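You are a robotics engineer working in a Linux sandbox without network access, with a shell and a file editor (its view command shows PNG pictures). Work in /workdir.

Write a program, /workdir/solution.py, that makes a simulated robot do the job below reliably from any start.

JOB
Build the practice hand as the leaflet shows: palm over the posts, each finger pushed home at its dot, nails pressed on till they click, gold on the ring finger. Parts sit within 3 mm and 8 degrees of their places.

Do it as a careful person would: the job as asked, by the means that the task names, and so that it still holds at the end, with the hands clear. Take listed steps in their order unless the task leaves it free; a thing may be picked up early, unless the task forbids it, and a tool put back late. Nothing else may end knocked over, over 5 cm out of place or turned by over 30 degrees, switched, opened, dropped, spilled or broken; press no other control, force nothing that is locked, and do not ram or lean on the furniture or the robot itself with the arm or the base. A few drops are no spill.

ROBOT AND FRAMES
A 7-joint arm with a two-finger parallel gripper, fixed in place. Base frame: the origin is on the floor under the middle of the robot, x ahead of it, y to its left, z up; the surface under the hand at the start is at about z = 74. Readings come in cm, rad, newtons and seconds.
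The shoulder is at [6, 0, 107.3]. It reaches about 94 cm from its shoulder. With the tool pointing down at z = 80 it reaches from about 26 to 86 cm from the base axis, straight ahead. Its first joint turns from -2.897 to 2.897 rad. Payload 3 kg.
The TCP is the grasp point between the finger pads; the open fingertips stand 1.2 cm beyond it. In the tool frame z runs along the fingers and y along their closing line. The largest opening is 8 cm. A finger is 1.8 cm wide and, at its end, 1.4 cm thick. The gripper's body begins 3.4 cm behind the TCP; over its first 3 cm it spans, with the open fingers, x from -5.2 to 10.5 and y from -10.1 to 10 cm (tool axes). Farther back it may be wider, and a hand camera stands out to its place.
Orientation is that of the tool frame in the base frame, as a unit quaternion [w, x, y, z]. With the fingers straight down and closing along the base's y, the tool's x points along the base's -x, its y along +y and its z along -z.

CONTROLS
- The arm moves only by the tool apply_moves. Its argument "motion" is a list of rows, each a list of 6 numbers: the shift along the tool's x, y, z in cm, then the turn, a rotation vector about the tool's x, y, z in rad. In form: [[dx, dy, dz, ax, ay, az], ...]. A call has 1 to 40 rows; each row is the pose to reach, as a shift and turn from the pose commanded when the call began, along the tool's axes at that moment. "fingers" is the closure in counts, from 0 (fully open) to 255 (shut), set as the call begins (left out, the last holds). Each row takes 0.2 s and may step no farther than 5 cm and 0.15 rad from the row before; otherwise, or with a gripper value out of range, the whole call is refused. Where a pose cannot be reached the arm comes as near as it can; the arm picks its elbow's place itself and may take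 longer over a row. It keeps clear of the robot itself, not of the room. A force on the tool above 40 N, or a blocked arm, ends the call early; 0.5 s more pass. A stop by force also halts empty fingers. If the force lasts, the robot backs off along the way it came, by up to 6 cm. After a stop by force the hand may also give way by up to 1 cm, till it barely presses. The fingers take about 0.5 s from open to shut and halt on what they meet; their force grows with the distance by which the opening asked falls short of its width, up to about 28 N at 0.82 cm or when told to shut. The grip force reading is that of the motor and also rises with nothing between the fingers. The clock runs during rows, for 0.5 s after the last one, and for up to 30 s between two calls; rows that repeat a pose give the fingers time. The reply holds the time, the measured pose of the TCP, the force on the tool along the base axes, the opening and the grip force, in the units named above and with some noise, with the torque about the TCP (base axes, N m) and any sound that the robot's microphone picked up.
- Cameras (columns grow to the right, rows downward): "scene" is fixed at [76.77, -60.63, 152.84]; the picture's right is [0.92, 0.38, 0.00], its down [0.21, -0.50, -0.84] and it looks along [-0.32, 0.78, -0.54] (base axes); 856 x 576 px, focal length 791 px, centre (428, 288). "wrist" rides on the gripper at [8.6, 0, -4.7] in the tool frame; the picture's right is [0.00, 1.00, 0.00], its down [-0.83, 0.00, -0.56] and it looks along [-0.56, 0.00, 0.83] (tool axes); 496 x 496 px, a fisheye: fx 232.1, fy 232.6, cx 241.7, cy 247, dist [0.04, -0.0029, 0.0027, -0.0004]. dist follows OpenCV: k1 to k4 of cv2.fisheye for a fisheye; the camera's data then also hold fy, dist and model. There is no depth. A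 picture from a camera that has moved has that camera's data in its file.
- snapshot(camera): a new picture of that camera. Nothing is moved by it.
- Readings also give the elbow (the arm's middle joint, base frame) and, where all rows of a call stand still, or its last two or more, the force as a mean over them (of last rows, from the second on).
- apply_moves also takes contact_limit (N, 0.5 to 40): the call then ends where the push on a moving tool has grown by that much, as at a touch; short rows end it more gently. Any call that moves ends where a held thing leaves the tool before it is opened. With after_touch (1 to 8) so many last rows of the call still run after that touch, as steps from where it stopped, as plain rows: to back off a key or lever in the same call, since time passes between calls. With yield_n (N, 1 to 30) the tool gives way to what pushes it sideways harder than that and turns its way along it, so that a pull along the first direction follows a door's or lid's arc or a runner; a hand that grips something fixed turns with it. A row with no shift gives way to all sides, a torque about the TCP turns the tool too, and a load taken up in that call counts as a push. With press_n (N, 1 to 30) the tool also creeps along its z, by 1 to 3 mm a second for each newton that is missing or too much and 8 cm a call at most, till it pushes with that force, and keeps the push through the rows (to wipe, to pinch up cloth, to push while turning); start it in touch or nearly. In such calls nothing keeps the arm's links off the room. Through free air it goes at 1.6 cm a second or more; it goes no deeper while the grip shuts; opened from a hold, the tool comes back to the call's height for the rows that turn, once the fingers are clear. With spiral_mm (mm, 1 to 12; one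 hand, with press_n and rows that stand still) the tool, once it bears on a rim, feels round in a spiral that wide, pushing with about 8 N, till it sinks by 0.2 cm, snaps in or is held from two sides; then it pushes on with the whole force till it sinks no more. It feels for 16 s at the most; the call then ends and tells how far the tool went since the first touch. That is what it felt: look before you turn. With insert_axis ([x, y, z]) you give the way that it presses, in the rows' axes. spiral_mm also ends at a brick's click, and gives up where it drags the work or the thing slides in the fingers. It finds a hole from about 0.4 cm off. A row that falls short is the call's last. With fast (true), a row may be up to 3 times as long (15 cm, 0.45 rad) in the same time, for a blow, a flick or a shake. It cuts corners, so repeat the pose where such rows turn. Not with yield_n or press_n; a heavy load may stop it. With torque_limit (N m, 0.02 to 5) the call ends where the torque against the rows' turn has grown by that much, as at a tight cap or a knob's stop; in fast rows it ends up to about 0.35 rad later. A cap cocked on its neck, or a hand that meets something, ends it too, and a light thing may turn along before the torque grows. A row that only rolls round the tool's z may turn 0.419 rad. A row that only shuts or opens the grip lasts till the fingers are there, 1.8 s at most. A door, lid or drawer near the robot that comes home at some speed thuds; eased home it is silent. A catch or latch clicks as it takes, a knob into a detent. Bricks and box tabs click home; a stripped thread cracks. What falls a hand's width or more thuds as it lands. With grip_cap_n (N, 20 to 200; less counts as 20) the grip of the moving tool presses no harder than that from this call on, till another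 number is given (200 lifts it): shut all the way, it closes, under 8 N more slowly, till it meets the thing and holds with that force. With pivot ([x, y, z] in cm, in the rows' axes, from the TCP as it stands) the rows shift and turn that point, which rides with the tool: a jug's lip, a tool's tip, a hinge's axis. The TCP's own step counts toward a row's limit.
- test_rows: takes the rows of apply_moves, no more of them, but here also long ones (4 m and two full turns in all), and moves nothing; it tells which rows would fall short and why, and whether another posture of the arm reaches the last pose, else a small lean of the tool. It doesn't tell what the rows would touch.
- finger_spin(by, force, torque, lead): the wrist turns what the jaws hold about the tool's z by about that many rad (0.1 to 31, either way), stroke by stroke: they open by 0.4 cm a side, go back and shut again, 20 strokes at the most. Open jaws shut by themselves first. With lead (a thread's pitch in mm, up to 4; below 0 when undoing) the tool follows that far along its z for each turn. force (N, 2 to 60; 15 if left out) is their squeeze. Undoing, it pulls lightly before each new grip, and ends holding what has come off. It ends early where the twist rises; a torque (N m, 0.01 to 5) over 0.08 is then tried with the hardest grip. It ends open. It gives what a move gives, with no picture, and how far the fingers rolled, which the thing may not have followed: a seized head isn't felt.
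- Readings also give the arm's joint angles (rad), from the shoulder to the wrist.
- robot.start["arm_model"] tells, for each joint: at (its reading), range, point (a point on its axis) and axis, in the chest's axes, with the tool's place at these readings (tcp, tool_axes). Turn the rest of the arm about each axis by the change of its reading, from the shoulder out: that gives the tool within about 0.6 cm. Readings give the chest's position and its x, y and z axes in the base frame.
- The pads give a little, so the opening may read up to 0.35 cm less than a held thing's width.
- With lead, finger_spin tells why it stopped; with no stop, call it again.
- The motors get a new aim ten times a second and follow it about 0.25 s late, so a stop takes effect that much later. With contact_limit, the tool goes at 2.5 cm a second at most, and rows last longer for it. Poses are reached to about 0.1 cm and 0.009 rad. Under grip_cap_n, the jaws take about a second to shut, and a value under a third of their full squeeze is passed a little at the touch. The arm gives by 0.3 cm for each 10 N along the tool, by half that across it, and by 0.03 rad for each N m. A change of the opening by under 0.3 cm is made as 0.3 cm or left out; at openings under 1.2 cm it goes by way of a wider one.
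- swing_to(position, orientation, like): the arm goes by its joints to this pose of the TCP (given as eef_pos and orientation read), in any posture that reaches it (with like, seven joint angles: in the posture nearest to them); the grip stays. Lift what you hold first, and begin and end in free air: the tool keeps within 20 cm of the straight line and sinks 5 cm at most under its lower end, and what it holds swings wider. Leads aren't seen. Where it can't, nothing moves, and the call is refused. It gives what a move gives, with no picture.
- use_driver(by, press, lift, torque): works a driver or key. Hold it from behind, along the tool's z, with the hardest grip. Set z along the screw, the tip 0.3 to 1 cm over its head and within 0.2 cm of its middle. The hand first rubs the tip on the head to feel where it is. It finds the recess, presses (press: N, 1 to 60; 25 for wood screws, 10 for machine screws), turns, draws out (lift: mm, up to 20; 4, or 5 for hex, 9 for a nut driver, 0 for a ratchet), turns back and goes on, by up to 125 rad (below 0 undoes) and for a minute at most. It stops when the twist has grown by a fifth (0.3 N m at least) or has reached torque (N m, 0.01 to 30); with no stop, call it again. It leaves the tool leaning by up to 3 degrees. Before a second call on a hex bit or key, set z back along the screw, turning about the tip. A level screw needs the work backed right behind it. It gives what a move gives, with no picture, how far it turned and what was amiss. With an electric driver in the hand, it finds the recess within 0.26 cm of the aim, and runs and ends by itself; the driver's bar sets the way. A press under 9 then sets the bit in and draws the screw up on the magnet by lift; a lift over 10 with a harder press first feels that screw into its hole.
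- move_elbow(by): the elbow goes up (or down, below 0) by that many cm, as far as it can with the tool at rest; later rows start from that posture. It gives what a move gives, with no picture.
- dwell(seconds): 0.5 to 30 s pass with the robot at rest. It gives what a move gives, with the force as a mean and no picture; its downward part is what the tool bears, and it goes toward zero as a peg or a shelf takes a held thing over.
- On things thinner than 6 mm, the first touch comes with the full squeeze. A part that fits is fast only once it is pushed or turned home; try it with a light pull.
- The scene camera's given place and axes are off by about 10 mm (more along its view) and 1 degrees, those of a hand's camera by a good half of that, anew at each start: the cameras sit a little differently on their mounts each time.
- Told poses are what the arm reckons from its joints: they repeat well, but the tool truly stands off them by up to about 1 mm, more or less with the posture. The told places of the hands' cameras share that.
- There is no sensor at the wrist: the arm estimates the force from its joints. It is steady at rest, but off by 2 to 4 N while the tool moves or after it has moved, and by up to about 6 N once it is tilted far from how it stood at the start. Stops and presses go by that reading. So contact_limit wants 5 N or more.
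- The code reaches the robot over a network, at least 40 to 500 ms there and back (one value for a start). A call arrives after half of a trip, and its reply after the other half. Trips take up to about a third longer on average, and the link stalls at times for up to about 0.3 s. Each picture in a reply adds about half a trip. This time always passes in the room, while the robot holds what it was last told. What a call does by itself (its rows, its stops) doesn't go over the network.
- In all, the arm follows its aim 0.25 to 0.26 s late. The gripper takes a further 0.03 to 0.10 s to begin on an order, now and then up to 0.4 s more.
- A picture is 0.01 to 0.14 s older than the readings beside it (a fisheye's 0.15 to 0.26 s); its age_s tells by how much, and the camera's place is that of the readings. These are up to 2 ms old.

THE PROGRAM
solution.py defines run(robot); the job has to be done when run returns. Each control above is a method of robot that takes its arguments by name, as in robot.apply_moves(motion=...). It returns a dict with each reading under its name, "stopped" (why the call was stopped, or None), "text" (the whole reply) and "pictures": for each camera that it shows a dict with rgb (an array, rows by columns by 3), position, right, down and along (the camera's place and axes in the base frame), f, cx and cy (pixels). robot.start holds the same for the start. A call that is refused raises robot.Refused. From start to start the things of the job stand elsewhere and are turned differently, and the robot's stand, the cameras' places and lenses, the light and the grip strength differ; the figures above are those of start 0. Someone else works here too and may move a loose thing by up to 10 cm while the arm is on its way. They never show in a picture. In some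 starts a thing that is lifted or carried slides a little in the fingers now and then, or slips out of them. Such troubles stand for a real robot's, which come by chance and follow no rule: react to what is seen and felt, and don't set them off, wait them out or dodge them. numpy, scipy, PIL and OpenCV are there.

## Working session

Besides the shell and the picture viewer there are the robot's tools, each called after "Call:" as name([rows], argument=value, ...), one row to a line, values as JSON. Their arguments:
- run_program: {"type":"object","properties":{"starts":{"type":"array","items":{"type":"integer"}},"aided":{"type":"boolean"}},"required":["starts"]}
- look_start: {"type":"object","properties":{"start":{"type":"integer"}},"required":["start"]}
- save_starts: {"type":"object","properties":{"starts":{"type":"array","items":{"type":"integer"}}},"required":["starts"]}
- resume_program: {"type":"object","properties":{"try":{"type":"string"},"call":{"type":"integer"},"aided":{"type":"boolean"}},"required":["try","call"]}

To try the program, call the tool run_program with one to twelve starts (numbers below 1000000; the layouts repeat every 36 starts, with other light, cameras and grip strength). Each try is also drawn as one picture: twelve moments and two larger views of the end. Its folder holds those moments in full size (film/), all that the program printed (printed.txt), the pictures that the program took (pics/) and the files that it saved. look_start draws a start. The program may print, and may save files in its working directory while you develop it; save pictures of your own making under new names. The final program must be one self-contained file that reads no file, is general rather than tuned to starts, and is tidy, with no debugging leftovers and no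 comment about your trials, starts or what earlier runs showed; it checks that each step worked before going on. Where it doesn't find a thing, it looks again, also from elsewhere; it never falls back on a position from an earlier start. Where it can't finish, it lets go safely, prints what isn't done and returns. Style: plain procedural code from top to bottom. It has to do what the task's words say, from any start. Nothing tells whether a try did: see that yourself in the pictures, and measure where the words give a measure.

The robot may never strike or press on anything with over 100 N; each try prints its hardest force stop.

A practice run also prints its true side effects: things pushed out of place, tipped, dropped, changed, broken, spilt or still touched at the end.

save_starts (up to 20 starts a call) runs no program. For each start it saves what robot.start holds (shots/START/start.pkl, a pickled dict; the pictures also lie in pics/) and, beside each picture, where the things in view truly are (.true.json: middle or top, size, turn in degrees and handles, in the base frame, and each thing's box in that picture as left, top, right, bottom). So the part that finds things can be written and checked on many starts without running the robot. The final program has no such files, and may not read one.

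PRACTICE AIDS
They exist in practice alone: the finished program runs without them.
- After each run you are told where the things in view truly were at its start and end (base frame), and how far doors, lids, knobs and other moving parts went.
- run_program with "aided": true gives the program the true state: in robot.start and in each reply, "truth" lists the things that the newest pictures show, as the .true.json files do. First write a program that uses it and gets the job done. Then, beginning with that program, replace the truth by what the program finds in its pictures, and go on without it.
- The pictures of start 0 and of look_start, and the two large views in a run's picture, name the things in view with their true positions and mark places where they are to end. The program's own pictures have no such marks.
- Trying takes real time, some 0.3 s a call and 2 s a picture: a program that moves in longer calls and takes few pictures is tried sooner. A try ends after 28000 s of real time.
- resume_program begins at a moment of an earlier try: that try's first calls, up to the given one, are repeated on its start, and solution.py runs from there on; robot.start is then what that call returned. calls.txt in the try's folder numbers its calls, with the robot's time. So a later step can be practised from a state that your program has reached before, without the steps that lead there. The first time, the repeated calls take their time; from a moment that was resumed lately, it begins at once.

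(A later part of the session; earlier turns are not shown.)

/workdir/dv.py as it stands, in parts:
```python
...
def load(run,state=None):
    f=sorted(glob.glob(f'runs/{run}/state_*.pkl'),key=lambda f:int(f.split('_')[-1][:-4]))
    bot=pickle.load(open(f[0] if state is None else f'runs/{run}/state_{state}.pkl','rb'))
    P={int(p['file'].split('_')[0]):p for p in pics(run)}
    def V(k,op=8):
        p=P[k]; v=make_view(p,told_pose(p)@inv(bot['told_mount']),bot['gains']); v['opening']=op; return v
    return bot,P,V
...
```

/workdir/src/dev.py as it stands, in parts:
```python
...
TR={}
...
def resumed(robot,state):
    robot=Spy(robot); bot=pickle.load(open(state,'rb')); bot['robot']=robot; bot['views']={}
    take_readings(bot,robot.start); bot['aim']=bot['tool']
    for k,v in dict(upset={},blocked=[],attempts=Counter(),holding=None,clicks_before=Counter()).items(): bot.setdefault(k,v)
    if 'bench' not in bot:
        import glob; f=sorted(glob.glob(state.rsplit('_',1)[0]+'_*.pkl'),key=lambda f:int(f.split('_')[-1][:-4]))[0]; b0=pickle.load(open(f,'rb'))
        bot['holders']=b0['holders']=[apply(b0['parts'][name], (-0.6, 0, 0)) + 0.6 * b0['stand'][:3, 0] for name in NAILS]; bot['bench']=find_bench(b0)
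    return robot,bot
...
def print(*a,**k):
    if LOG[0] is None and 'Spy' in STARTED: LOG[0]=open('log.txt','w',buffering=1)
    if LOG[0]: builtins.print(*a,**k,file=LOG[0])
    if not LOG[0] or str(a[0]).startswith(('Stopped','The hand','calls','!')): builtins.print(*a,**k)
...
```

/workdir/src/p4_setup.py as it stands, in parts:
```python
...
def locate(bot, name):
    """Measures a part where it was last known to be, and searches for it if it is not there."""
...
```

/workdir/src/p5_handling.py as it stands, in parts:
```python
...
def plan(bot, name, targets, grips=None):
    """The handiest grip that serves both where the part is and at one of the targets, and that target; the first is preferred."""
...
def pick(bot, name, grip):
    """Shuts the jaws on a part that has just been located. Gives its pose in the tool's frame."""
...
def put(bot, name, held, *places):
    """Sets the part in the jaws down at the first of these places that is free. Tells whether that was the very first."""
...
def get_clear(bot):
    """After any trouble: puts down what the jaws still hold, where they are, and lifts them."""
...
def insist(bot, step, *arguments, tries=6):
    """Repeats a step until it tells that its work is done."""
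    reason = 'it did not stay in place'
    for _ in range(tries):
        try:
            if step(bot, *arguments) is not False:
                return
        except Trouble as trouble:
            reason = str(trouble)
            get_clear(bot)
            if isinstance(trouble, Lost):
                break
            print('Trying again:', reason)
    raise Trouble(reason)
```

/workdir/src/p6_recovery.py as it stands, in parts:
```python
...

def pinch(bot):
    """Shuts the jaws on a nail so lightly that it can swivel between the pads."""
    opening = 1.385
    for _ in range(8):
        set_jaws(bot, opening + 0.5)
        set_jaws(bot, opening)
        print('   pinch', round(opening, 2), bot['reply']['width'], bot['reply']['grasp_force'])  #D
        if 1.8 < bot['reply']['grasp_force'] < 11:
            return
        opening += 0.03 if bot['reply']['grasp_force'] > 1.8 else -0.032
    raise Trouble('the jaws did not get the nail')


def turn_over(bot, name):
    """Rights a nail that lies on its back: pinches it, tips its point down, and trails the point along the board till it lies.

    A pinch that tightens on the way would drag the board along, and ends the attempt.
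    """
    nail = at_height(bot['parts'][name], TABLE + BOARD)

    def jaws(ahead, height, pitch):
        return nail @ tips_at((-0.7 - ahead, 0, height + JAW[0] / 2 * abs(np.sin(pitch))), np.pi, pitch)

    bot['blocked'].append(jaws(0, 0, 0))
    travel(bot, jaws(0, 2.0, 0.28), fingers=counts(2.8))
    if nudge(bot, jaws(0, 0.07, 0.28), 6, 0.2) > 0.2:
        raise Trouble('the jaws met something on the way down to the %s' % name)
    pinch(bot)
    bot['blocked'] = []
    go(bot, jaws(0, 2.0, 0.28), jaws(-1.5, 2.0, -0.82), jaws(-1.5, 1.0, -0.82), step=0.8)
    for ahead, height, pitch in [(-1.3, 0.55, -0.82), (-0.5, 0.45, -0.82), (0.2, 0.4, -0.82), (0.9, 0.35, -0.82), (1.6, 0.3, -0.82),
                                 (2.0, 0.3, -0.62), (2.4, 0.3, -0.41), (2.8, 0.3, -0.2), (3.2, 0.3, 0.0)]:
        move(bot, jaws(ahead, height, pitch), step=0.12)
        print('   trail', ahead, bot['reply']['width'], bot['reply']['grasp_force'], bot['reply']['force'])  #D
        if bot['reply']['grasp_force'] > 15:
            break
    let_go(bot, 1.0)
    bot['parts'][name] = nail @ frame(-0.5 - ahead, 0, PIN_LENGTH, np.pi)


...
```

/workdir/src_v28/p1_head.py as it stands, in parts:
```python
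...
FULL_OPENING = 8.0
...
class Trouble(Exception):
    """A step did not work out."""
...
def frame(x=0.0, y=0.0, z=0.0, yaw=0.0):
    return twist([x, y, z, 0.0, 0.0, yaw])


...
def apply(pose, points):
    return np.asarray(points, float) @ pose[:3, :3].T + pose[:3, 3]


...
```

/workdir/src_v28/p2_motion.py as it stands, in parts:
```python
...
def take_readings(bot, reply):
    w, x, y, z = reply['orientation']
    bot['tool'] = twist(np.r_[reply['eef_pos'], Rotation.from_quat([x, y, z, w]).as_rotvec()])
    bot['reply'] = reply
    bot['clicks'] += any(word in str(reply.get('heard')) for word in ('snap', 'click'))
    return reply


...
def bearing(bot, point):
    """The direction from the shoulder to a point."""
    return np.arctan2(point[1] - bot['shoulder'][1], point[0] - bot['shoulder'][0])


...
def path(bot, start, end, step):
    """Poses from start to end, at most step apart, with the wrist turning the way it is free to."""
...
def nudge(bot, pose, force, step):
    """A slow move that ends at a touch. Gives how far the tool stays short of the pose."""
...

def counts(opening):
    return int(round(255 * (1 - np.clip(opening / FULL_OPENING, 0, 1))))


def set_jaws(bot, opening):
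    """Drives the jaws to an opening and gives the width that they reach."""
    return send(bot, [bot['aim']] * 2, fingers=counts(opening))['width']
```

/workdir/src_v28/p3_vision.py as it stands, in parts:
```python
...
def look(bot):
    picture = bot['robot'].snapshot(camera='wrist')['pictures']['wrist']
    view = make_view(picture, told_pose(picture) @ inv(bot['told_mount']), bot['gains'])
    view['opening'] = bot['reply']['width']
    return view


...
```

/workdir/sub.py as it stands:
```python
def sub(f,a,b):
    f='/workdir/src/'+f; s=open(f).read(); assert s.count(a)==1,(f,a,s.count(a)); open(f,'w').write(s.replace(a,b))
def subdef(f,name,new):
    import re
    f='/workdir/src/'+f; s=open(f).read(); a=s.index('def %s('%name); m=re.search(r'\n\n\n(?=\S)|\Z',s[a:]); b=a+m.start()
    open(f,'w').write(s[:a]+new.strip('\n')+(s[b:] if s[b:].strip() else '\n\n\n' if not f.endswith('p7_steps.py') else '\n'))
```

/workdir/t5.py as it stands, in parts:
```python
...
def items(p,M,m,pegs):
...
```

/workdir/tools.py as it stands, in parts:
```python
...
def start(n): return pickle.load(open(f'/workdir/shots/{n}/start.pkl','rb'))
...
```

View /workdir/runs/033_start36/film.png

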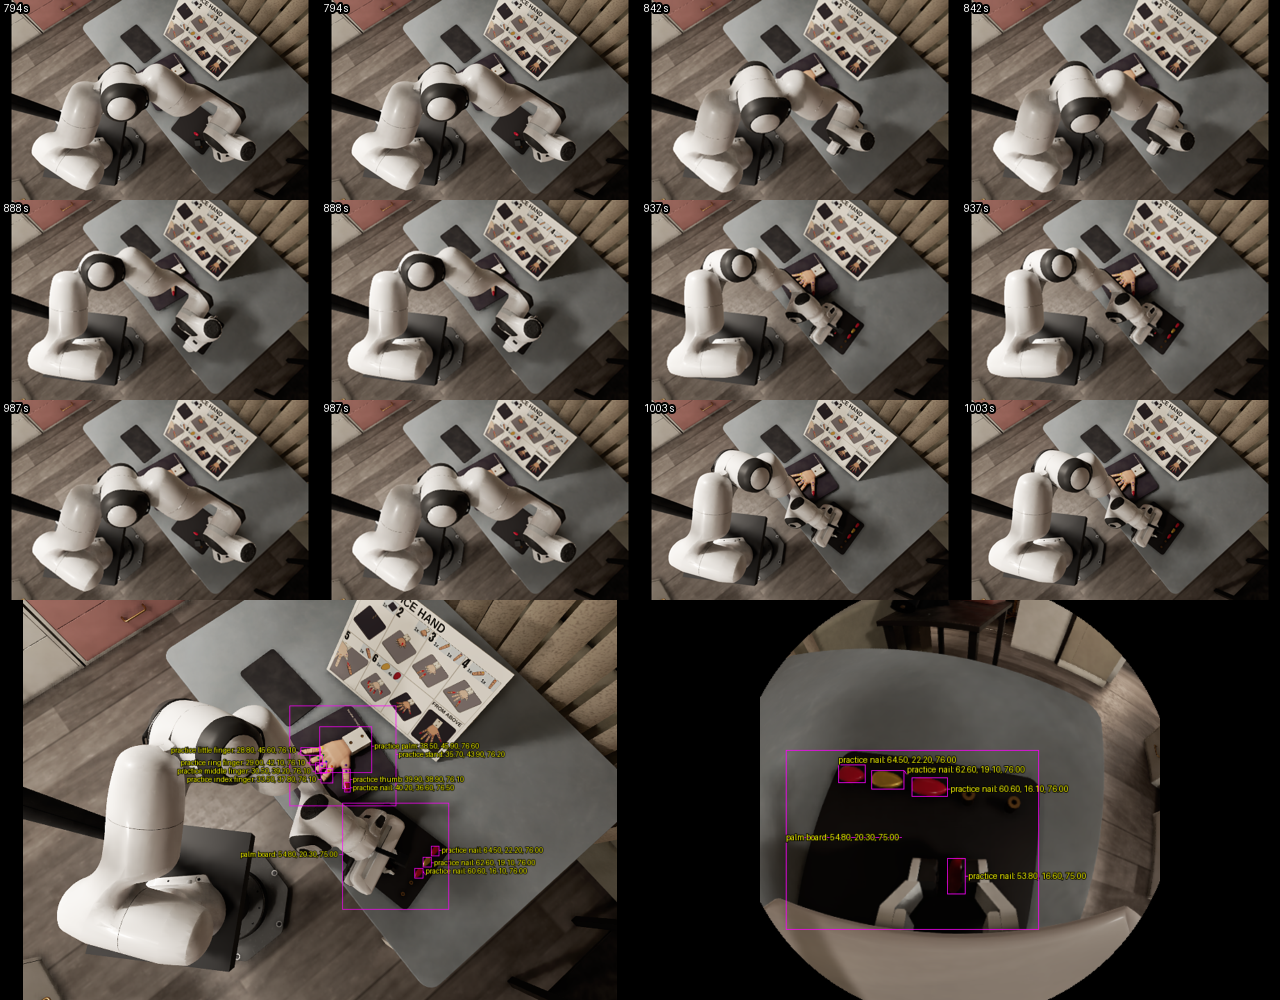

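```bash
cd /workdir && python3 - <<'EOF'
import sys; sys.path.insert(0,'/workdir')
from sub import *
f='p6_recovery.py'
subdef(f,'pinch','''
def pinch(bot):
    """Shuts the jaws on a nail so lightly that it can swivel between the pads."""
    opening = 1.37
    for _ in range(14):
        set_jaws(bot, opening + 0.5)
        set_jaws(bot, opening)
        force = bot['reply']['grasp_force']
        print('   pinch', round(opening, 3), bot['reply']['width'], force)  #D
        if 0.9 < force < 2.3:
            return
        opening += 0.01 if force > 1.5 else -0.01
    raise Trouble('the jaws did not get the nail')
''')
f='p2_motion.py'
sub(f,"    return int(round(255 * (1 - np.clip(opening / FULL_OPENING, 0, 1))))","    return float(255 * (1 - np.clip(opening / FULL_OPENING, 0, 1)))")
sub(f,'''def counts(opening):''','''def lift_elbow(bot):
    """Brings the elbow back up if it has sagged to one side."""
    wrist = bot['tool'][:3, 3] - bot['hand_length'] * bot['tool'][:3, 2]
    ahead = frame(*bot['shoulder'], bearing(bot, wrist))
    print('   elbow', apply(inv(ahead), bot['reply']['elbow']).round(0), np.round(bot['reply']['joint angles'], 1))  #D
    if abs(apply(inv(ahead), bot['reply']['elbow'])[1]) > 12:
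        take_readings(bot, bot['robot'].move_elbow(by=30))
        bot['aim'] = bot['tool']
        print('   lifted', apply(inv(ahead), bot['reply']['elbow']).round(0), np.round(bot['reply']['joint angles'], 1), bot['reply']['stopped'])  #D


def counts(opening):''')
sub('p5_handling.py',"        try:\n            if step(","        try:\n            lift_elbow(bot)\n            if step(")
sub('p6_recovery.py',"fingers=counts(2.8))\n    if nudge(bot, jaws","fingers=counts(2.8))\n    lift_elbow(bot)\n    if nudge(bot, jaws")
EOF
python3 -c "
import pickle;s=pickle.load(open('shots/0/start.pkl','rb'));print(list(s))"
cat > src/exp16.py <<'EOF'
def run(robot):
    robot,bot=resumed(robot,'/workdir/runs/029_start36/state_295.pkl')
    name='red nail 2'; bot['parts'][name]=frame(54.57,16.27,74.9,np.radians(-29.9))
    def show(note):
        TR.clear(); r=bot['reply']; look(bot)
        b=TR.get('palm board',{})
        print('!',note,np.round(r['eef_pos'],2),'w',r['width'],'gf',r['grasp_force'],'F',r['force'],'board',b.get('centre'),[(t['centre'],t['tilt']) for k,t in TR.items() if k.startswith('nail') and t['centre'][2]<75.9])
    for k in range(6):
        try:
            lift_elbow(bot); turn_over(bot,name); lift_elbow(bot); locate(bot,name); show('after')
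            grip,place=plan(bot,name,[frame(54.57,16.27,75.1,np.radians(-29.9))]); put(bot,name,pick(bot,name,grip),place); locate(bot,name)
        except Trouble as t: print('!',t); get_clear(bot); locate(bot,name)
EOF
./build.sh src/exp16.py
```

```text
['stopped', 'text', 'time', 'eef_pos', 'orientation', 'force', 'ft_torque', 'width', 'grasp_force', 'joint angles', 'elbow', 'chest position', 'chest axes', 'pictures', 'arm_model']
```

Call:
resume_program(try="029_start36", call=398, aided=true)

```text
start 36: the program crashed; ended at 1153 s after 173 calls; force stops 0; side effects: none; picture: runs/034_start36/film.png
truly, at the start (base frame, cm): practice stand middle [35.7, 43.9, 76.2], turned -52.0 degrees; practice palm middle [51.4, 21.8, 75.9], turned 162.0 degrees; practice ring finger middle [11.5, 71.2, 75.4], turned -40.0 degrees; practice thumb middle [14.9, 68.1, 75.4], turned -47.0 degrees; practice middle finger middle [17.9, 65.3, 75.4], turned -43.0 degrees; practice little finger middle [21.0, 62.5, 75.4], turned -38.0 degrees; practice index finger middle [24.4, 59.4, 75.4], turned -45.0 degrees; practice nail middle [56.8, 10.0, 76.0], turned -32.0 degrees; practice nail middle [58.7, 13.1, 76.0], turned -32.0 degrees; practice nail middle [60.6, 16.1, 76.0], turned -32.0 degrees; practice nail middle [62.6, 19.2, 76.0], turned -32.0 degrees; practice nail middle [64.5, 22.2, 76.0], turned -32.0 degrees; finger board middle [17.9, 65.3, 74.3], turned -43.0 degrees
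truly, at the end (base frame, cm): practice stand middle [35.6, 44.1, 76.2], turned -52.0 degrees; practice palm middle [38.4, 46.2, 76.7], turned -51.0 degrees; practice ring finger middle [29.0, 42.3, 76.1], turned -58.0 degrees; practice thumb middle [39.9, 39.2, 76.1], turned 9.0 degrees; practice middle finger middle [30.5, 39.3, 76.1], turned -43.0 degrees; practice little finger middle [28.8, 45.7, 76.1], turned -74.0 degrees; practice index finger middle [33.5, 38.0, 76.1], turned -29.0 degrees; practice nail middle [40.2, 36.8, 76.6], turned 8.0 degrees; practice nail middle [56.6, 17.6, 75.0], turned 14.0 degrees; practice nail middle [56.1, 19.6, 75.0], turned -73.0 degrees; practice nail middle [59.8, 21.6, 76.0], turned -40.0 degrees; practice nail middle [62.0, 24.5, 76.0], turned -39.0 degrees; palm board middle [52.2, 23.7, 75.0], turned -38.0 degrees
! after [57.5  17.61 81.77] w 7.96 gf 0.0 F [-1.8, 1.4, 1.2] board [54.8, 20.3, 75.0] [([52.4, 17.4, 74.9], 17)]
! after [58.21 16.99 81.29] w 7.97 gf 0.2 F [-0.7, 0.6, 1.5] board [52.1, 22.2, 75.0] [([52.7, 17.3, 75.0], 27)]
! after [57.23 17.68 81.37] w 7.99 gf 0.0 F [-1.5, 2.2, 0.7] board [49.4, 23.4, 75.0] [([51.8, 17.7, 75.0], 27)]
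! the jaws met something on the way down to the red nail 2
! the arm did not get where it was sent (stopped in row 17: the arm was blocked (forearm on something outside); the commanded pose is now the measured one)
! the red nail 2 is not to be found
Traceback (most recent call last):
  File "solution.py", line 1595, in run
    lift_elbow(bot); turn_over(bot,name); lift_elbow(bot); locate(bot,name); show('after')
                                                           ~~~~~~^^^^^^^^^^
  File "solution.py", line 860, in locate
    raise Lost('the %s is not to be found' % name)
<run_path>.Lost: the red nail 2 is not to be found

During handling of the above exception, another exception occurred:

Traceback (most recent call last):
  File "solution.py", line 1597, in run
    except Trouble as t: print('!',t); get_clear(bot); locate(bot,name)
                                                       ~~~~~~^^^^^^^^^^
  File "solution.py", line 860, in locate
    raise Lost('the %s is not to be found' % name)
<run_path>.Lost: the red nail 2 is not to be found
```

```bash
cd /workdir && grep "elbow\|lifted" runs/034_start36/log.txt | cut -c1-120; grep "trail\|pinch" runs/034_start36/log.txt | awk '{printf "%s/%s/%s ", $2,$3,$4} $2==3.2||$4>15{print ""}'
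```

```text
   elbow [21. 18. 16.] [ 1.2  0.9 -1.   1.9  1.1  1.2 -0.8]
   lifted [23.  6. 23.] [ 0.6  0.6 -0.4  2.   0.6  0.9 -0.5] None
   elbow [22.  1. 24.] [ 0.3  0.5 -0.   2.2  0.3  0.7 -2.6]
   elbow [20.  1. 26.] [ 0.4  0.4 -0.1  2.4  0.1  0.3 -2.3]
   elbow [23.  9. 22.] [ 0.7  0.6 -0.5  2.   0.7  1.  -0.6]
   elbow [21.  4. 24.] [ 0.6  0.5 -0.2  2.3  0.3  0.4 -2.5]
   elbow [19. 24. 10.] [ 1.8  1.1 -1.   2.6  0.3 -0.1 -1.8]
   lifted [22.  8. 23.] [ 1.3  0.6 -0.8  2.4 -1.6  0.4 -0.4] None
   elbow [23.  5. 23.] [ 0.5  0.5 -0.3  2.   0.6  0.9 -0.5]
   elbow [21. -0. 25.] [ 0.3  0.4  0.   2.4  0.1  0.4 -2.3]
   elbow [20.  4. 26.] [ 0.8  0.4 -0.4  2.5 -0.3  0.1 -1.8]
   elbow [22.  8. 23.] [ 0.8  0.6 -0.5  2.1  0.7  0.9 -0.6]
   elbow [20.  3. 25.] [ 0.6  0.4 -0.1  2.4  0.3  0.3 -2.6]
   elbow [20. 20. 15.] [ 1.3  1.  -1.1  2.   1.2  1.3 -0.8]
   lifted [22.  5. 24.] [ 0.5  0.5 -0.3  2.1  0.6  0.8 -0.5] None
   elbow [22.  4. 24.] [ 0.7  0.5 -0.1  2.4  0.7 -0.1 -0.3]
   elbow [22.  8. 23.] [ 0.9  0.5 -0.5  2.2  0.5  0.5 -0.1]
1.37/1.38/2.0 -1.3/1.38/2.3 -0.5/1.38/2.4 0.2/1.38/1.9 0.9/1.38/2.1 1.6/1.38/2.3 2.0/1.38/1.9 2.4/1.38/1.9 2.8/1.38/2.1 3.2/1.38/1.1 
1.37/1.38/2.0 -1.3/1.38/2.3 -0.5/1.38/2.3 0.2/1.38/2.4 0.9/1.38/2.2 1.6/1.38/2.5 2.0/1.28/37.3 
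1.37/1.36/1.2 -1.3/1.36/1.3 -0.5/1.36/2.1 0.2/1.36/1.9 0.9/1.36/1.5 1.6/1.36/1.8 2.0/1.33/0.0 2.4/1.33/0.4 2.8/1.36/1.4 3.2/1.33/0.7 
1.37/1.39/0.0 1.36/1.39/0.2 1.35/1.39/0.0 1.34/1.34/2.0 1.37/1.34/1.2 -1.3/1.34/0.0 -0.5/1.34/0.1 0.2/1.33/0.1 0.9/1.34/0.1 1.6/1.33/0.1 2.0/1.34/0.5 2.4/1.34/0.0 2.8/1.34/0.1 3.2/1.34/1.2 
```

```bash
cd /workdir && ls && wc -l src/*.py && cat build.sh && cat brief.sh && cat src/p1_head.py src/p2_motion.py
```

```text
brief.sh
build.sh
dv.py
pics
runs
shots
show.py
showc.py
solution.py
src
src_v13
src_v15
src_v28
start0
sub.py
t1.py
t10.py
t11.py
t12.py
t13.py
t14.py
t15.py
t16.py
t17.py
t18.py
t19.py
t2.py
t20.py
t21.py
t22.py
t23.py
t3.py
t4.py
t5.py
t6.py
t7.py
t8.py
t9.py
tmp
tools.py
vis.py
    74 src/dev.py
    43 src/dev_base.py
    15 src/exp10.py
    35 src/exp11.py
    36 src/exp12.py
    20 src/exp13.py
    28 src/exp14.py
     3 src/exp15.py
    12 src/exp16.py
    23 src/exp2.py
    33 src/exp3.py
    22 src/exp4.py
    33 src/exp5.py
    37 src/exp6.py
    15 src/exp7.py
    36 src/exp8.py
    24 src/exp9.py
   134 src/p1_head.py
   163 src/p2_motion.py
   372 src/p3_vision.py
   276 src/p4_setup.py
   175 src/p5_handling.py
    96 src/p6_recovery.py
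   295 src/p7_steps.py
  2000 total
#!/bin/bash
cd /workdir
if [ "$1" = final ]; then cat src/p[0-9]*.py | grep -v '#D$' > solution.py; else cat src/p[0-9]*.py src/dev.py "$@" > solution.py; fi
python3 -c "import solution"
#!/bin/bash
for d in "$@"; do echo "## $d"; grep "=====\|Trying\|UPSET\|limit at\|thud\|TRUE\|Stopped\|left the tool" runs/$d/log.txt | grep -v "last check" | sed 's/===== the /= /' | cut -c1-150; done
"""Builds the practice hand: palm over the posts, fingers onto their pegs, nails into the fingertips.

Lengths are in cm, angles in rad, poses are 4 x 4 matrices. The frame of every part has z up and
x pointing from the fingertips towards the wrist. The tool's heading is the way its camera faces.
"""
from collections import Counter, namedtuple

import cv2
import numpy as np
from numpy.linalg import inv, norm
from scipy.ndimage import gaussian_filter1d
from scipy.spatial.transform import Rotation

# ---------------------------------------------------------------- the kit and the gripper

TABLE = 74.0
BOARD = 0.6                                  # thickness of the boards that the parts lie on
STAND_SIZE = (27.0, 25.0, 1.3)
POSTS_ON_STAND = (8.1, 1.18)                 # the point midway between the posts
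POST_PITCH, POST_HEIGHT = 3.69, 3.2
CUFF = (6.1, 5.2, 2.7)                       # the palm's frame lies under the middle of its cuff
PALM_HEIGHT = 2.3                            # without the cuff
HOLDER_HEIGHT = 1.4                          # of the tubes that the nails wait in
PIN_LENGTH = 0.5

# In the leaflet's order: length, width, the dot on the palm, the peg's direction, the dot's hue
# against skin (as an angle in the plane of log red/green and log green/blue).
FINGERS = {
    'ring': dict(length=7.56, width=1.7, knuckle=(-10.09, 1.11, 2.09), angle=-7.5, hue=152),
    'middle': dict(length=8.27, width=1.7, knuckle=(-10.38, -0.94, 2.09), angle=7.5, hue=237),
    'little': dict(length=5.97, width=1.6, knuckle=(-9.14, 2.99, 2.08), angle=-23.0, hue=96),
    'index': dict(length=7.08, width=1.7, knuckle=(-9.81, -2.91, 2.08), angle=22.5, hue=54),
    'thumb': dict(length=5.37, width=1.9, knuckle=(-6.32, -4.61, 2.19), angle=59.5, hue=298),
}
DOT_INSET, DOT_HEIGHT = 0.7, 1.6             # a finger's frame lies under its socket end
HOLE_INSET, HOLE_HEIGHT = 0.9, 1.2
KNUCKLE_INSET, PEG_LENGTH = 0.78, 1.5        # from a dot on the palm to its peg's root, and on

# Cross-sections of a nail, whose frame lies at the top of its pin: x, half width, height.
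NAIL_SECTIONS = [(0.735, 0.287, 0.30), (0.656, 0.473, 0.37), (0.488, 0.631, 0.44), (0.191, 0.705, 0.53),
                 (-0.204, 0.727, 0.57), (-0.6, 0.711, 0.56), (-0.996, 0.652, 0.53), (-1.391, 0.537, 0.46),
                 (-1.688, 0.383, 0.39), (-1.856, 0.234, 0.33), (-1.935, 0.114, 0.24)]
NAILS = {'red nail 1': 'thumb', 'red nail 2': 'index', 'red nail 3': 'middle', 'gold nail': 'ring', 'red nail 4': 'little'}

NAIL_PROUD = 0.2                             # how high a nail rests in its hole before it clicks
NAIL_DROOP = 0.245                           # the slope of a loose nail, which rests on its pin and its point

# The room kept free for the leaflet, in the stand's frame: its foot, its lean, its two ends.
LEAFLET_FOOT, LEAFLET_LEAN, LEAFLET_ENDS = 14.0, 0.5, (-21.0, 32.0)

FULL_OPENING = 8.0
FINGERTIP = 1.2                              # how far the jaws reach beyond the TCP
JAW = (1.8, 1.4)                             # the width and the thickness of a jaw's end
GRIPPER = np.array([(x, y, -3.4) for x in (-5.2, 5.2) for y in (-10.1, -5, 0, 5, 10.1)]
                   + [(10.5, -2.5, -3.4), (10.5, 2.5, -3.4), (0, -2.5, FINGERTIP), (0, 2.5, FINGERTIP)])
TOOL_DOWN = np.diag([-1.0, 1.0, -1.0, 1.0])
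WRIST_RANGE = np.radians((-108, 198))        # of the tool's heading against its bearing
TRAVEL_HEIGHT = TABLE + 7.6                  # of the TCP; what it holds then clears the posts

# The tool in a part's frame, the jaws' opening, how unhandy the grip is, by how much the shutting
# jaws turn the part, and how far along the part they come down before they slide into place.
Grip = namedtuple('Grip', 'pose opening cost turn slide', defaults=(0.0, 0.0, 0.0))


class Trouble(Exception):
    """A step did not work out."""


class Lost(Trouble):
    """A part was searched for everywhere in vain."""


# ---------------------------------------------------------------- poses

def frame(x=0.0, y=0.0, z=0.0, yaw=0.0):
    return twist([x, y, z, 0.0, 0.0, yaw])


def twist(vector):
    """The pose for a shift followed by a rotation vector."""
    pose = np.eye(4)
    pose[:3, :3] = cv2.Rodrigues(np.array(vector[3:6], float))[0]
    pose[:3, 3] = vector[:3]
    return pose


def untwist(pose):
    return np.r_[pose[:3, 3], Rotation.from_matrix(pose[:3, :3]).as_rotvec()]


def apply(pose, points):
    return np.asarray(points, float) @ pose[:3, :3].T + pose[:3, 3]


def raised(pose, height):
    return frame(z=height) @ pose


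def at_height(pose, z):
    return raised(pose, z - pose[2, 3])


def wrap(angle):
    return (angle + np.pi) % (2 * np.pi) - np.pi


def yaw_of(pose):
    """The yaw of a part, or the heading of the tool."""
    return np.arctan2(-pose[0, 1], pose[1, 1])


def levelled(pose):
    return frame(*pose[:3, 3], yaw_of(pose))


def tilt_of(pose):
    return np.arccos(np.clip(pose[2, 2], -1, 1))


def offset(pose, place):
    """How far a pose is from a place: along it, across it, above it, and the turn."""
    return np.r_[(inv(place) @ pose)[:3, 3], yaw_of(inv(place) @ pose)]


def tool_at(point, heading, pitch=0.0, roll=0.0):
    """The tool at a point, fingers down; pitch swings the fingertips forward."""
    return frame(*point, heading) @ twist([0, 0, 0, 0, -pitch, 0]) @ twist([0, 0, 0, roll, 0, 0]) @ TOOL_DOWN


def tips_at(point, heading, pitch=0.0, roll=0.0):
    """The same, with the ends of the jaws at the point."""
    return tool_at(point, heading, pitch, roll) @ frame(z=-FINGERTIP)


# ---------------------------------------------------------------- moving

def take_readings(bot, reply):
    w, x, y, z = reply['orientation']
    bot['tool'] = twist(np.r_[reply['eef_pos'], Rotation.from_quat([x, y, z, w]).as_rotvec()])
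    bot['reply'] = reply
    bot['clicks'] += any(word in str(reply.get('heard')) for word in ('snap', 'click'))
    return reply


def send(bot, poses, **options):
    """One call of the arm, which keeps track of the commanded pose that the next rows start from."""
    rows = [untwist(inv(bot['aim']) @ pose).tolist() for pose in poses]
    reply = take_readings(bot, bot['robot'].apply_moves(motion=rows, **options))
    off = untwist(inv(poses[-1]) @ bot['tool'])
    if not reply['stopped'] and norm(reply['force']) < 12 and (norm(off[:3]) > 1.0 or norm(off[3:]) > 0.05):
        reply['stopped'] = 'out of reach'
    bot['aim'] = bot['tool'] if reply['stopped'] else poses[-1]
    return reply


def bearing(bot, point):
    """The direction from the shoulder to a point."""
    return np.arctan2(point[1] - bot['shoulder'][1], point[0] - bot['shoulder'][0])


def wrist_turn(bot, pose):
    """The tool's heading against its bearing, cut in the gap that the last joint cannot cross."""
    return wrap(yaw_of(pose) - bearing(bot, pose[:3, 3]) - np.pi / 4) + np.pi / 4


def spare_reach(bot, pose):
    """How much farther the arm could stretch with the tool at this pose."""
    axis = pose[:3, 2]
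    offset = pose[:3, 3] - bot['hand_length'] * axis - bot['shoulder']
    along = offset @ axis
    return bot['arm_length'] - np.hypot(along, norm(offset - along * axis) - bot['wrist_offset'])


def room_to_leaflet(bot, pose):
    """The gap between the gripper and the room that is kept for the leaflet."""
    if 'stand' not in bot:
        return np.inf
    x, y, z = apply(inv(bot['stand']) @ pose, GRIPPER).T
    in_front = LEAFLET_FOOT + LEAFLET_LEAN * (z + STAND_SIZE[2]) - x
    return np.max([in_front, LEAFLET_ENDS[0] - y, y - LEAFLET_ENDS[1]], axis=0).min()


def usable(bot, pose):
    return (spare_reach(bot, pose) > 0.7 and WRIST_RANGE[0] < wrist_turn(bot, pose) < WRIST_RANGE[1]
            and norm(pose[:2, 3]) > 30 and room_to_leaflet(bot, pose) > 0.3)


def path(bot, start, end, step):
    """Poses from start to end, at most step apart, with the wrist turning the way it is free to."""
    headings = [bearing(bot, pose[:3, 3]) + wrist_turn(bot, pose) for pose in (start, end)]
    turn = headings[1] - headings[0]
    if norm(end[:3, 3] - start[:3, 3]) < 5 and abs(wrap(turn)) < 0.3:
        turn = wrap(turn)
    lean = inv(levelled(start)) @ start
    more_lean = untwist(inv(lean) @ inv(levelled(end)) @ end)
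    shift = end[:3, 3] - start[:3, 3]
    count = int(max(norm(shift) / step, (abs(turn) + norm(more_lean[3:])) / 0.13)) + 1
    return [frame(*(start[:3, 3] + part * shift), headings[0] + part * turn) @ lean @ twist(part * more_lean)
            for part in np.arange(1, count + 1) / count]


def move(bot, *stations, step=4.0, settle=0, **options):
    """Takes the tool through these poses, rests for some rows, and gives the last reply; a stop ends the way early."""
    poses = [bot['aim']]
    for station in stations:
        if len(poses) == 1 or not np.allclose(station, poses[-1], atol=1e-3):
            poses += path(bot, poses[-1], station, step) + [station]
    poses = poses[1:] + poses[-1:] * settle
    while True:
        turns = [norm(untwist(inv(bot['aim']) @ pose)[3:]) for pose in poses[:39]]
        count = 1 + np.argmax(np.r_[turns, np.pi] > 2.7)
        reply, poses = send(bot, poses[:count], **options), poses[count:]
        if reply['stopped'] or not poses:
            return reply


def go(bot, *stations, step=4.0, **options):
    """A move through free air, which has to arrive."""
    reply = move(bot, *stations, step=step, **options)
    if reply['stopped']:
        raise Trouble('the arm did not get where it was sent (%s)' % reply['stopped'])
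    bot['aim'] = frame(*0.25 * (bot['tool'][:3, 3] - bot['aim'][:3, 3])) @ bot['aim']


def drawn_in(bot, pose, distance):
    """A pose that is shifted towards the robot, though not too close to it."""
    inward = bot['shoulder'][:2] - pose[:2, 3]
    return frame(*inward / norm(inward) * np.clip(norm(inward) - 34, 0, distance)) @ pose


def travel(bot, pose, step=4.0, height=TRAVEL_HEIGHT, **options):
    """Up, across and down to a pose; nearer to the robot where the leaflet or the arm's reach calls for it."""
    here = bot['aim']
    if norm(pose[:2, 3] - here[:2, 3]) < 1 and abs(wrap(yaw_of(pose) - yaw_of(here))) < 0.1:
        return go(bot, pose, step=min(step, 1.5), settle=3, **options)
    first, last = (at_height(end, max(end[2, 3], height)) for end in (here, pose))
    for distance in range(0, 19, 3):
        detour = [drawn_in(bot, end, distance) for end in (first, last)]
        if all(room_to_leaflet(bot, passed) > 0.3 and spare_reach(bot, passed) > 0.7 for passed in path(bot, *detour, 2.0)):
            break
    stations = [first, *detour, last, pose]
    before = [station for station in [here] + stations if not np.allclose(station, pose, atol=1e-3)][-1]
    braking = path(bot, before, pose, 0.8)[-2:]
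    return go(bot, *[station for station in stations if not np.allclose(station, pose, atol=1e-3)], *braking,
              step=step, settle=3, **options)


def feel(bot, pose, force, step=0.08):
    """Creeps straight down to a pose, call by call, until there is that much force or a click.

    The loaded arm tends to slide sideways, which is steered against.
    """
    clicks, idle = bot['clicks'], np.array(bot['reply']['force'])
    steering = np.zeros(2)
    for passed in path(bot, bot['aim'], pose, 1.4 * step):
        reply = move(bot, frame(*steering) @ passed, step=step)
        push = reply['force'] - idle
        print('      feel', (bot['tool'][:3, 3] - pose[:3, 3]).round(2), push.round(1), steering.round(2))  #D
        if reply['stopped'] or bot['clicks'] > clicks or push[2] > force:
            return
        if push[2] > 4:
            steering -= 0.7 * (bot['tool'][:2, 3] - pose[:2, 3] - 0.015 * push[:2])


def nudge(bot, pose, force, step):
    """A slow move that ends at a touch. Gives how far the tool stays short of the pose."""
    way = pose[:3, 3] - bot['aim'][:3, 3]
    way /= norm(way) + 1e-9
    for _ in range(3):
        start = bot['tool'][:3, 3]
        reply = move(bot, pose, step=step, contact_limit=force)
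        gone, left = (bot['tool'][:3, 3] - start) @ way, (pose[:3, 3] - bot['tool'][:3, 3]) @ way
        if 'was asked' not in str(reply['stopped']) or gone < 0.1 or left < 0.25:
            break
    return left


def lift_elbow(bot):
    """Brings the elbow back up if it has sagged to one side."""
    wrist = bot['tool'][:3, 3] - bot['hand_length'] * bot['tool'][:3, 2]
    ahead = frame(*bot['shoulder'], bearing(bot, wrist))
    print('   elbow', apply(inv(ahead), bot['reply']['elbow']).round(0), np.round(bot['reply']['joint angles'], 1))  #D
    if abs(apply(inv(ahead), bot['reply']['elbow'])[1]) > 12:
        take_readings(bot, bot['robot'].move_elbow(by=30))
        bot['aim'] = bot['tool']
        print('   lifted', apply(inv(ahead), bot['reply']['elbow']).round(0), np.round(bot['reply']['joint angles'], 1), bot['reply']['stopped'])  #D


def counts(opening):
    return float(255 * (1 - np.clip(opening / FULL_OPENING, 0, 1)))


def set_jaws(bot, opening):
    """Drives the jaws to an opening and gives the width that they reach."""
    return send(bot, [bot['aim']] * 2, fingers=counts(opening))['width']
```

```bash
cd /workdir && cat src/p6_recovery.py && cat src/exp16.py && cat src/dev.py
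```

```text
# ---------------------------------------------------------------- setting fallen parts right

def roll_over(bot, name):
    """Turns a finger that lies on its side or back by a quarter, by easing it over the edge of the stand."""
    middle = -FINGERS[name]['length'] / 2
    edge = bot['stand'] @ frame(-7.5, -STAND_SIZE[1] / 2)
    grip, place = plan(bot, name, [edge @ frame(-middle, 1.1)])
    put(bot, name, pick(bot, name, grip), place)
    travel(bot, edge @ tips_at((0, 1.1, 2.5), 0), fingers=counts(4.6))
    if nudge(bot, edge @ tips_at((0, 1.1, 0.4), 0), 8, 0.4) > 0.4:
        raise Trouble('the jaws met something beside the %s' % name)
    go(bot, edge @ tips_at((0, 0, 0.4), 0), step=0.5)
    go(bot, edge @ tips_at((0, -2.2, 0.4), 0), step=0.12, settle=2)
    go(bot, raised(bot['aim'], 3.0), step=1.5)
    bot['parts'][name] = at_height(edge @ frame(-middle, -1.1), TABLE)


def find_bench(bot):
    """The room that the palm leaves on its board, with x pointing away from the nails' holders."""
    row, palm = np.mean(bot['holders'], axis=0), apply(bot['parts']['palm'], (-4.75, -1.2, 0))
    across = np.linalg.svd((bot['holders'] - row)[:, :2])[2][1]
    across = across * np.sign(across @ (palm - row)[:2])
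    bench = frame(row[0], row[1], TABLE + BOARD, np.arctan2(across[1], across[0]))
    return min((bench @ frame(7.0, y) for y in (-3.5, 3.5)), key=lambda place: norm(place[:2, 3]))


def places_on_bench(bot):
    """Where a nail can be laid down with its point the way that turning it over calls for."""
    return [bot['bench'] @ frame(0, 0, 0.45, np.pi + turn) for turn in (0, 0.3, -0.3)]


def to_bench(bot, name):
    """Brings a nail that lies badly to the bench, in whichever grip finds room."""
    model, grips = model_of(name), []
    level = levelled(bot['parts'][name] @ frame(*model['centre'])) @ inv(frame(*model['centre']))
    lowest = apply(bot['parts'][name], model['patches'][0]['points'])[:, 2].min()
    for heading, shift in lattice(np.radians(np.arange(0, 360, 45)), (0, -0.6, 0.6)):
        slant = abs(np.sin(heading))
        for pitch in (0, -0.25, -0.5):
            tips = frame(-0.5, yaw=heading) @ tips_at((shift, 0, -0.3 + 0.8 * abs(np.sin(pitch))), 0, pitch)
            grips.append(Grip(tips, 2.5 + 1.2 * slant, slant + abs(np.sin(2 * heading)) + 3 * abs(shift) - 10 * pitch))
    bot['parts'][name], bot['upset'][name] = at_height(level, min(level[2, 3], lowest + 0.35)), True
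    grip, place = plan(bot, name, places_on_bench(bot), grips)
    put(bot, name, pick(bot, name, grip), place)


def pinch(bot):
    """Shuts the jaws on a nail so lightly that it can swivel between the pads."""
    opening = 1.37
    for _ in range(14):
        set_jaws(bot, opening + 0.5)
        set_jaws(bot, opening)
        force = bot['reply']['grasp_force']
        print('   pinch', round(opening, 3), bot['reply']['width'], force)  #D
        if 0.9 < force < 2.3:
            return
        opening += 0.01 if force > 1.5 else -0.01
    raise Trouble('the jaws did not get the nail')


def turn_over(bot, name):
    """Rights a nail that lies on its back: pinches it, tips its point down, and trails the point along the board till it lies.

    A pinch that tightens on the way would drag the board along, and ends the attempt.
    """
    nail = at_height(bot['parts'][name], TABLE + BOARD)

    def jaws(ahead, height, pitch):
        return nail @ tips_at((-0.7 - ahead, 0, height + JAW[0] / 2 * abs(np.sin(pitch))), np.pi, pitch)

    bot['blocked'].append(jaws(0, 0, 0))
    travel(bot, jaws(0, 2.0, 0.28), fingers=counts(2.8))
    lift_elbow(bot)
    if nudge(bot, jaws(0, 0.07, 0.28), 6, 0.2) > 0.2:
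        raise Trouble('the jaws met something on the way down to the %s' % name)
    pinch(bot)
    bot['blocked'] = []
    go(bot, jaws(0, 2.0, 0.28), jaws(-1.5, 2.0, -0.82), jaws(-1.5, 1.0, -0.82), step=0.8)
    for ahead, height, pitch in [(-1.3, 0.55, -0.82), (-0.5, 0.45, -0.82), (0.2, 0.4, -0.82), (0.9, 0.35, -0.82), (1.6, 0.3, -0.82),
                                 (2.0, 0.3, -0.62), (2.4, 0.3, -0.41), (2.8, 0.3, -0.2), (3.2, 0.3, 0.0)]:
        move(bot, jaws(ahead, height, pitch), step=0.12)
        print('   trail', ahead, bot['reply']['width'], bot['reply']['grasp_force'], bot['reply']['force'])  #D
        if bot['reply']['grasp_force'] > 15:
            break
    let_go(bot, 1.0)
    bot['parts'][name] = nail @ frame(-0.5 - ahead, 0, PIN_LENGTH, np.pi)


def set_nail_right(bot, name):
    along, across, _, turn = offset(bot['parts'][name], places_on_bench(bot)[0])
    if bot['upset'][name] and not bot['blocked'] and np.hypot(along, across) < 2.0 and abs(turn) < 0.5:
        turn_over(bot, name)
    else:
        to_bench(bot, name)


def run(robot):
    robot,bot=resumed(robot,'/workdir/runs/029_start36/state_295.pkl')
    name='red nail 2'; bot['parts'][name]=frame(54.57,16.27,74.9,np.radians(-29.9))
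    def show(note):
        TR.clear(); r=bot['reply']; look(bot)
        b=TR.get('palm board',{})
        print('!',note,np.round(r['eef_pos'],2),'w',r['width'],'gf',r['grasp_force'],'F',r['force'],'board',b.get('centre'),[(t['centre'],t['tilt']) for k,t in TR.items() if k.startswith('nail') and t['centre'][2]<75.9])
    for k in range(6):
        try:
            lift_elbow(bot); turn_over(bot,name); lift_elbow(bot); locate(bot,name); show('after')
            grip,place=plan(bot,name,[frame(54.57,16.27,75.1,np.radians(-29.9))]); put(bot,name,pick(bot,name,grip),place); locate(bot,name)
        except Trouble as t: print('!',t); get_clear(bot); locate(bot,name)
# ---- dev helpers
import pickle, time
np.set_printoptions(precision=3,suppress=True,linewidth=200)
TR={}
def upd(r):
    for t in r.get('truth') or []:
        TR[t['name'].replace('practice ','').replace(' finger','') if 'nail' not in t['name'] else 'nail%.0f_%.0f'%tuple(t['centre'][:2])]=t
def tpose(name):
    t=TR[name]; F=frame(*t['centre'][:2],t['foot_top_z'][0],np.radians(t['yaw']+90))
    if name=='palm': return F@frame(4.75,1.2)
    if name=='stand': return F@frame(z=1.3)
    if name in FINGERS: return F@frame(FINGERS[name]['length']/2)
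    return F@frame(.6,0,.5)
def versus(name,pose):
    if name in NAILS:
        ks=[k for k in TR if k.startswith('nail')]
        if not ks: return ''
        name=min(ks,key=lambda k:norm(np.array(TR[k]['centre'])-pose[:3,3]))
    return 'err '+pp(inv(tpose(name))@pose) if name in TR else ''
def pp(T):
    lean=np.degrees(untwist(inv(levelled(T))@T@(TOOL_DOWN if T[2,2]<0 else np.eye(4)))[3:5])
    return '(%.2f %.2f %.2f | %.1f%s)'%(*T[:3,3],np.degrees(yaw_of(T)),' lean %.1f %.1f'%tuple(lean) if norm(lean)>.05 else '')
class Spy:
    def __init__(s,robot): STARTED.add('Spy'); s.r=robot; s.start=robot.start; s.Refused=robot.Refused; s.n=0; s.pics=0; s.events=[]; s.t0=time.time(); upd(robot.start)
    def __getattr__(s,k):
        f=getattr(s.r,k)
        def g(**kw):
            r=f(**kw); s.n+=1; upd(r); s.pics+=k=='snapshot'; s.t=r.get('time')
            if k=='apply_moves' and (r['stopped'] or 'heard' in r):
                print('      #%d'%s.n,{a:b for a,b in kw.items() if a!='motion'},r['eef_pos'],'F',r['force'],'w',r['width'],str(r['stopped']).replace('stopped in ','').replace('the force on the tool ','')[:40],r.get('heard',''))
            return r
        return g
def keep(bot,n):
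    pickle.dump({k:v for k,v in bot.items() if k not in('robot','views')},open('state_%d.pkl'%n,'wb'))
def summary(robot,bot=None):
    if bot and 'stand' in bot and TR:
        TR.clear(); look_at(bot,bot['stand'][:3,3],24)
        if 'palm' in TR and 'stand' in TR:
            st,pm=tpose('stand'),tpose('palm'); nom=st@frame(*POSTS_ON_STAND)
            print('TRUE palm',pp(inv(nom)@pm))
            for f in FINGERS:
                b=nom@seat_of(f)@bed_of(f); ks=[k for k in TR if k.startswith('nail')]
                if f in TR and ks:
                    k=min(ks,key=lambda k:norm(np.array(TR[k]['centre'])-b[:3,3]))
                    print('TRUE',f,pp(inv(nom@seat_of(f)@frame(-FINGERS[f]['length']/2))@tpose(f)@frame(-FINGERS[f]['length']/2)),'nail',pp(inv(b)@tpose(k)))
    print('calls',robot.n,'pics',robot.pics,'sim',robot.t,'real',round(time.time()-robot.t0))
def resumed(robot,state):
    robot=Spy(robot); bot=pickle.load(open(state,'rb')); bot['robot']=robot; bot['views']={}
    take_readings(bot,robot.start); bot['aim']=bot['tool']
    for k,v in dict(upset={},blocked=[],attempts=Counter(),holding=None,clicks_before=Counter()).items(): bot.setdefault(k,v)
    if 'bench' not in bot:
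        import glob; f=sorted(glob.glob(state.rsplit('_',1)[0]+'_*.pkl'),key=lambda f:int(f.split('_')[-1][:-4]))[0]; b0=pickle.load(open(f,'rb'))
        bot['holders']=b0['holders']=[apply(b0['parts'][name], (-0.6, 0, 0)) + 0.6 * b0['stand'][:3, 0] for name in NAILS]; bot['bench']=find_bench(b0)
    return robot,bot
import builtins
LOG=[None]
def print(*a,**k):
    if LOG[0] is None and 'Spy' in STARTED: LOG[0]=open('log.txt','w',buffering=1)
    if LOG[0]: builtins.print(*a,**k,file=LOG[0])
    if not LOG[0] or str(a[0]).startswith(('Stopped','The hand','calls','!')): builtins.print(*a,**k)
STARTED=set()

def all_steps():
    steps = [('the palm', mount_palm, ())]
    steps += [('the %s finger' % name, mount_finger, (name,)) for name in FINGERS]
    steps += [('the nail of the %s finger' % finger, mount_nail, (name,)) for name, finger in NAILS.items()]
    return steps + [('the last check of the %s finger' % finger, mount_nail, (name,)) for name, finger in NAILS.items()]
def go_on(robot,bot,steps):
    try:
        for s in steps:
            print('=====', s[0], robot.n, bot['reply']['time']); keep(bot,robot.n)
            insist(bot,s[1],*s[2],tries=24)
    except Trouble as t: print('Stopped',t)
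    summary(robot,bot)
```

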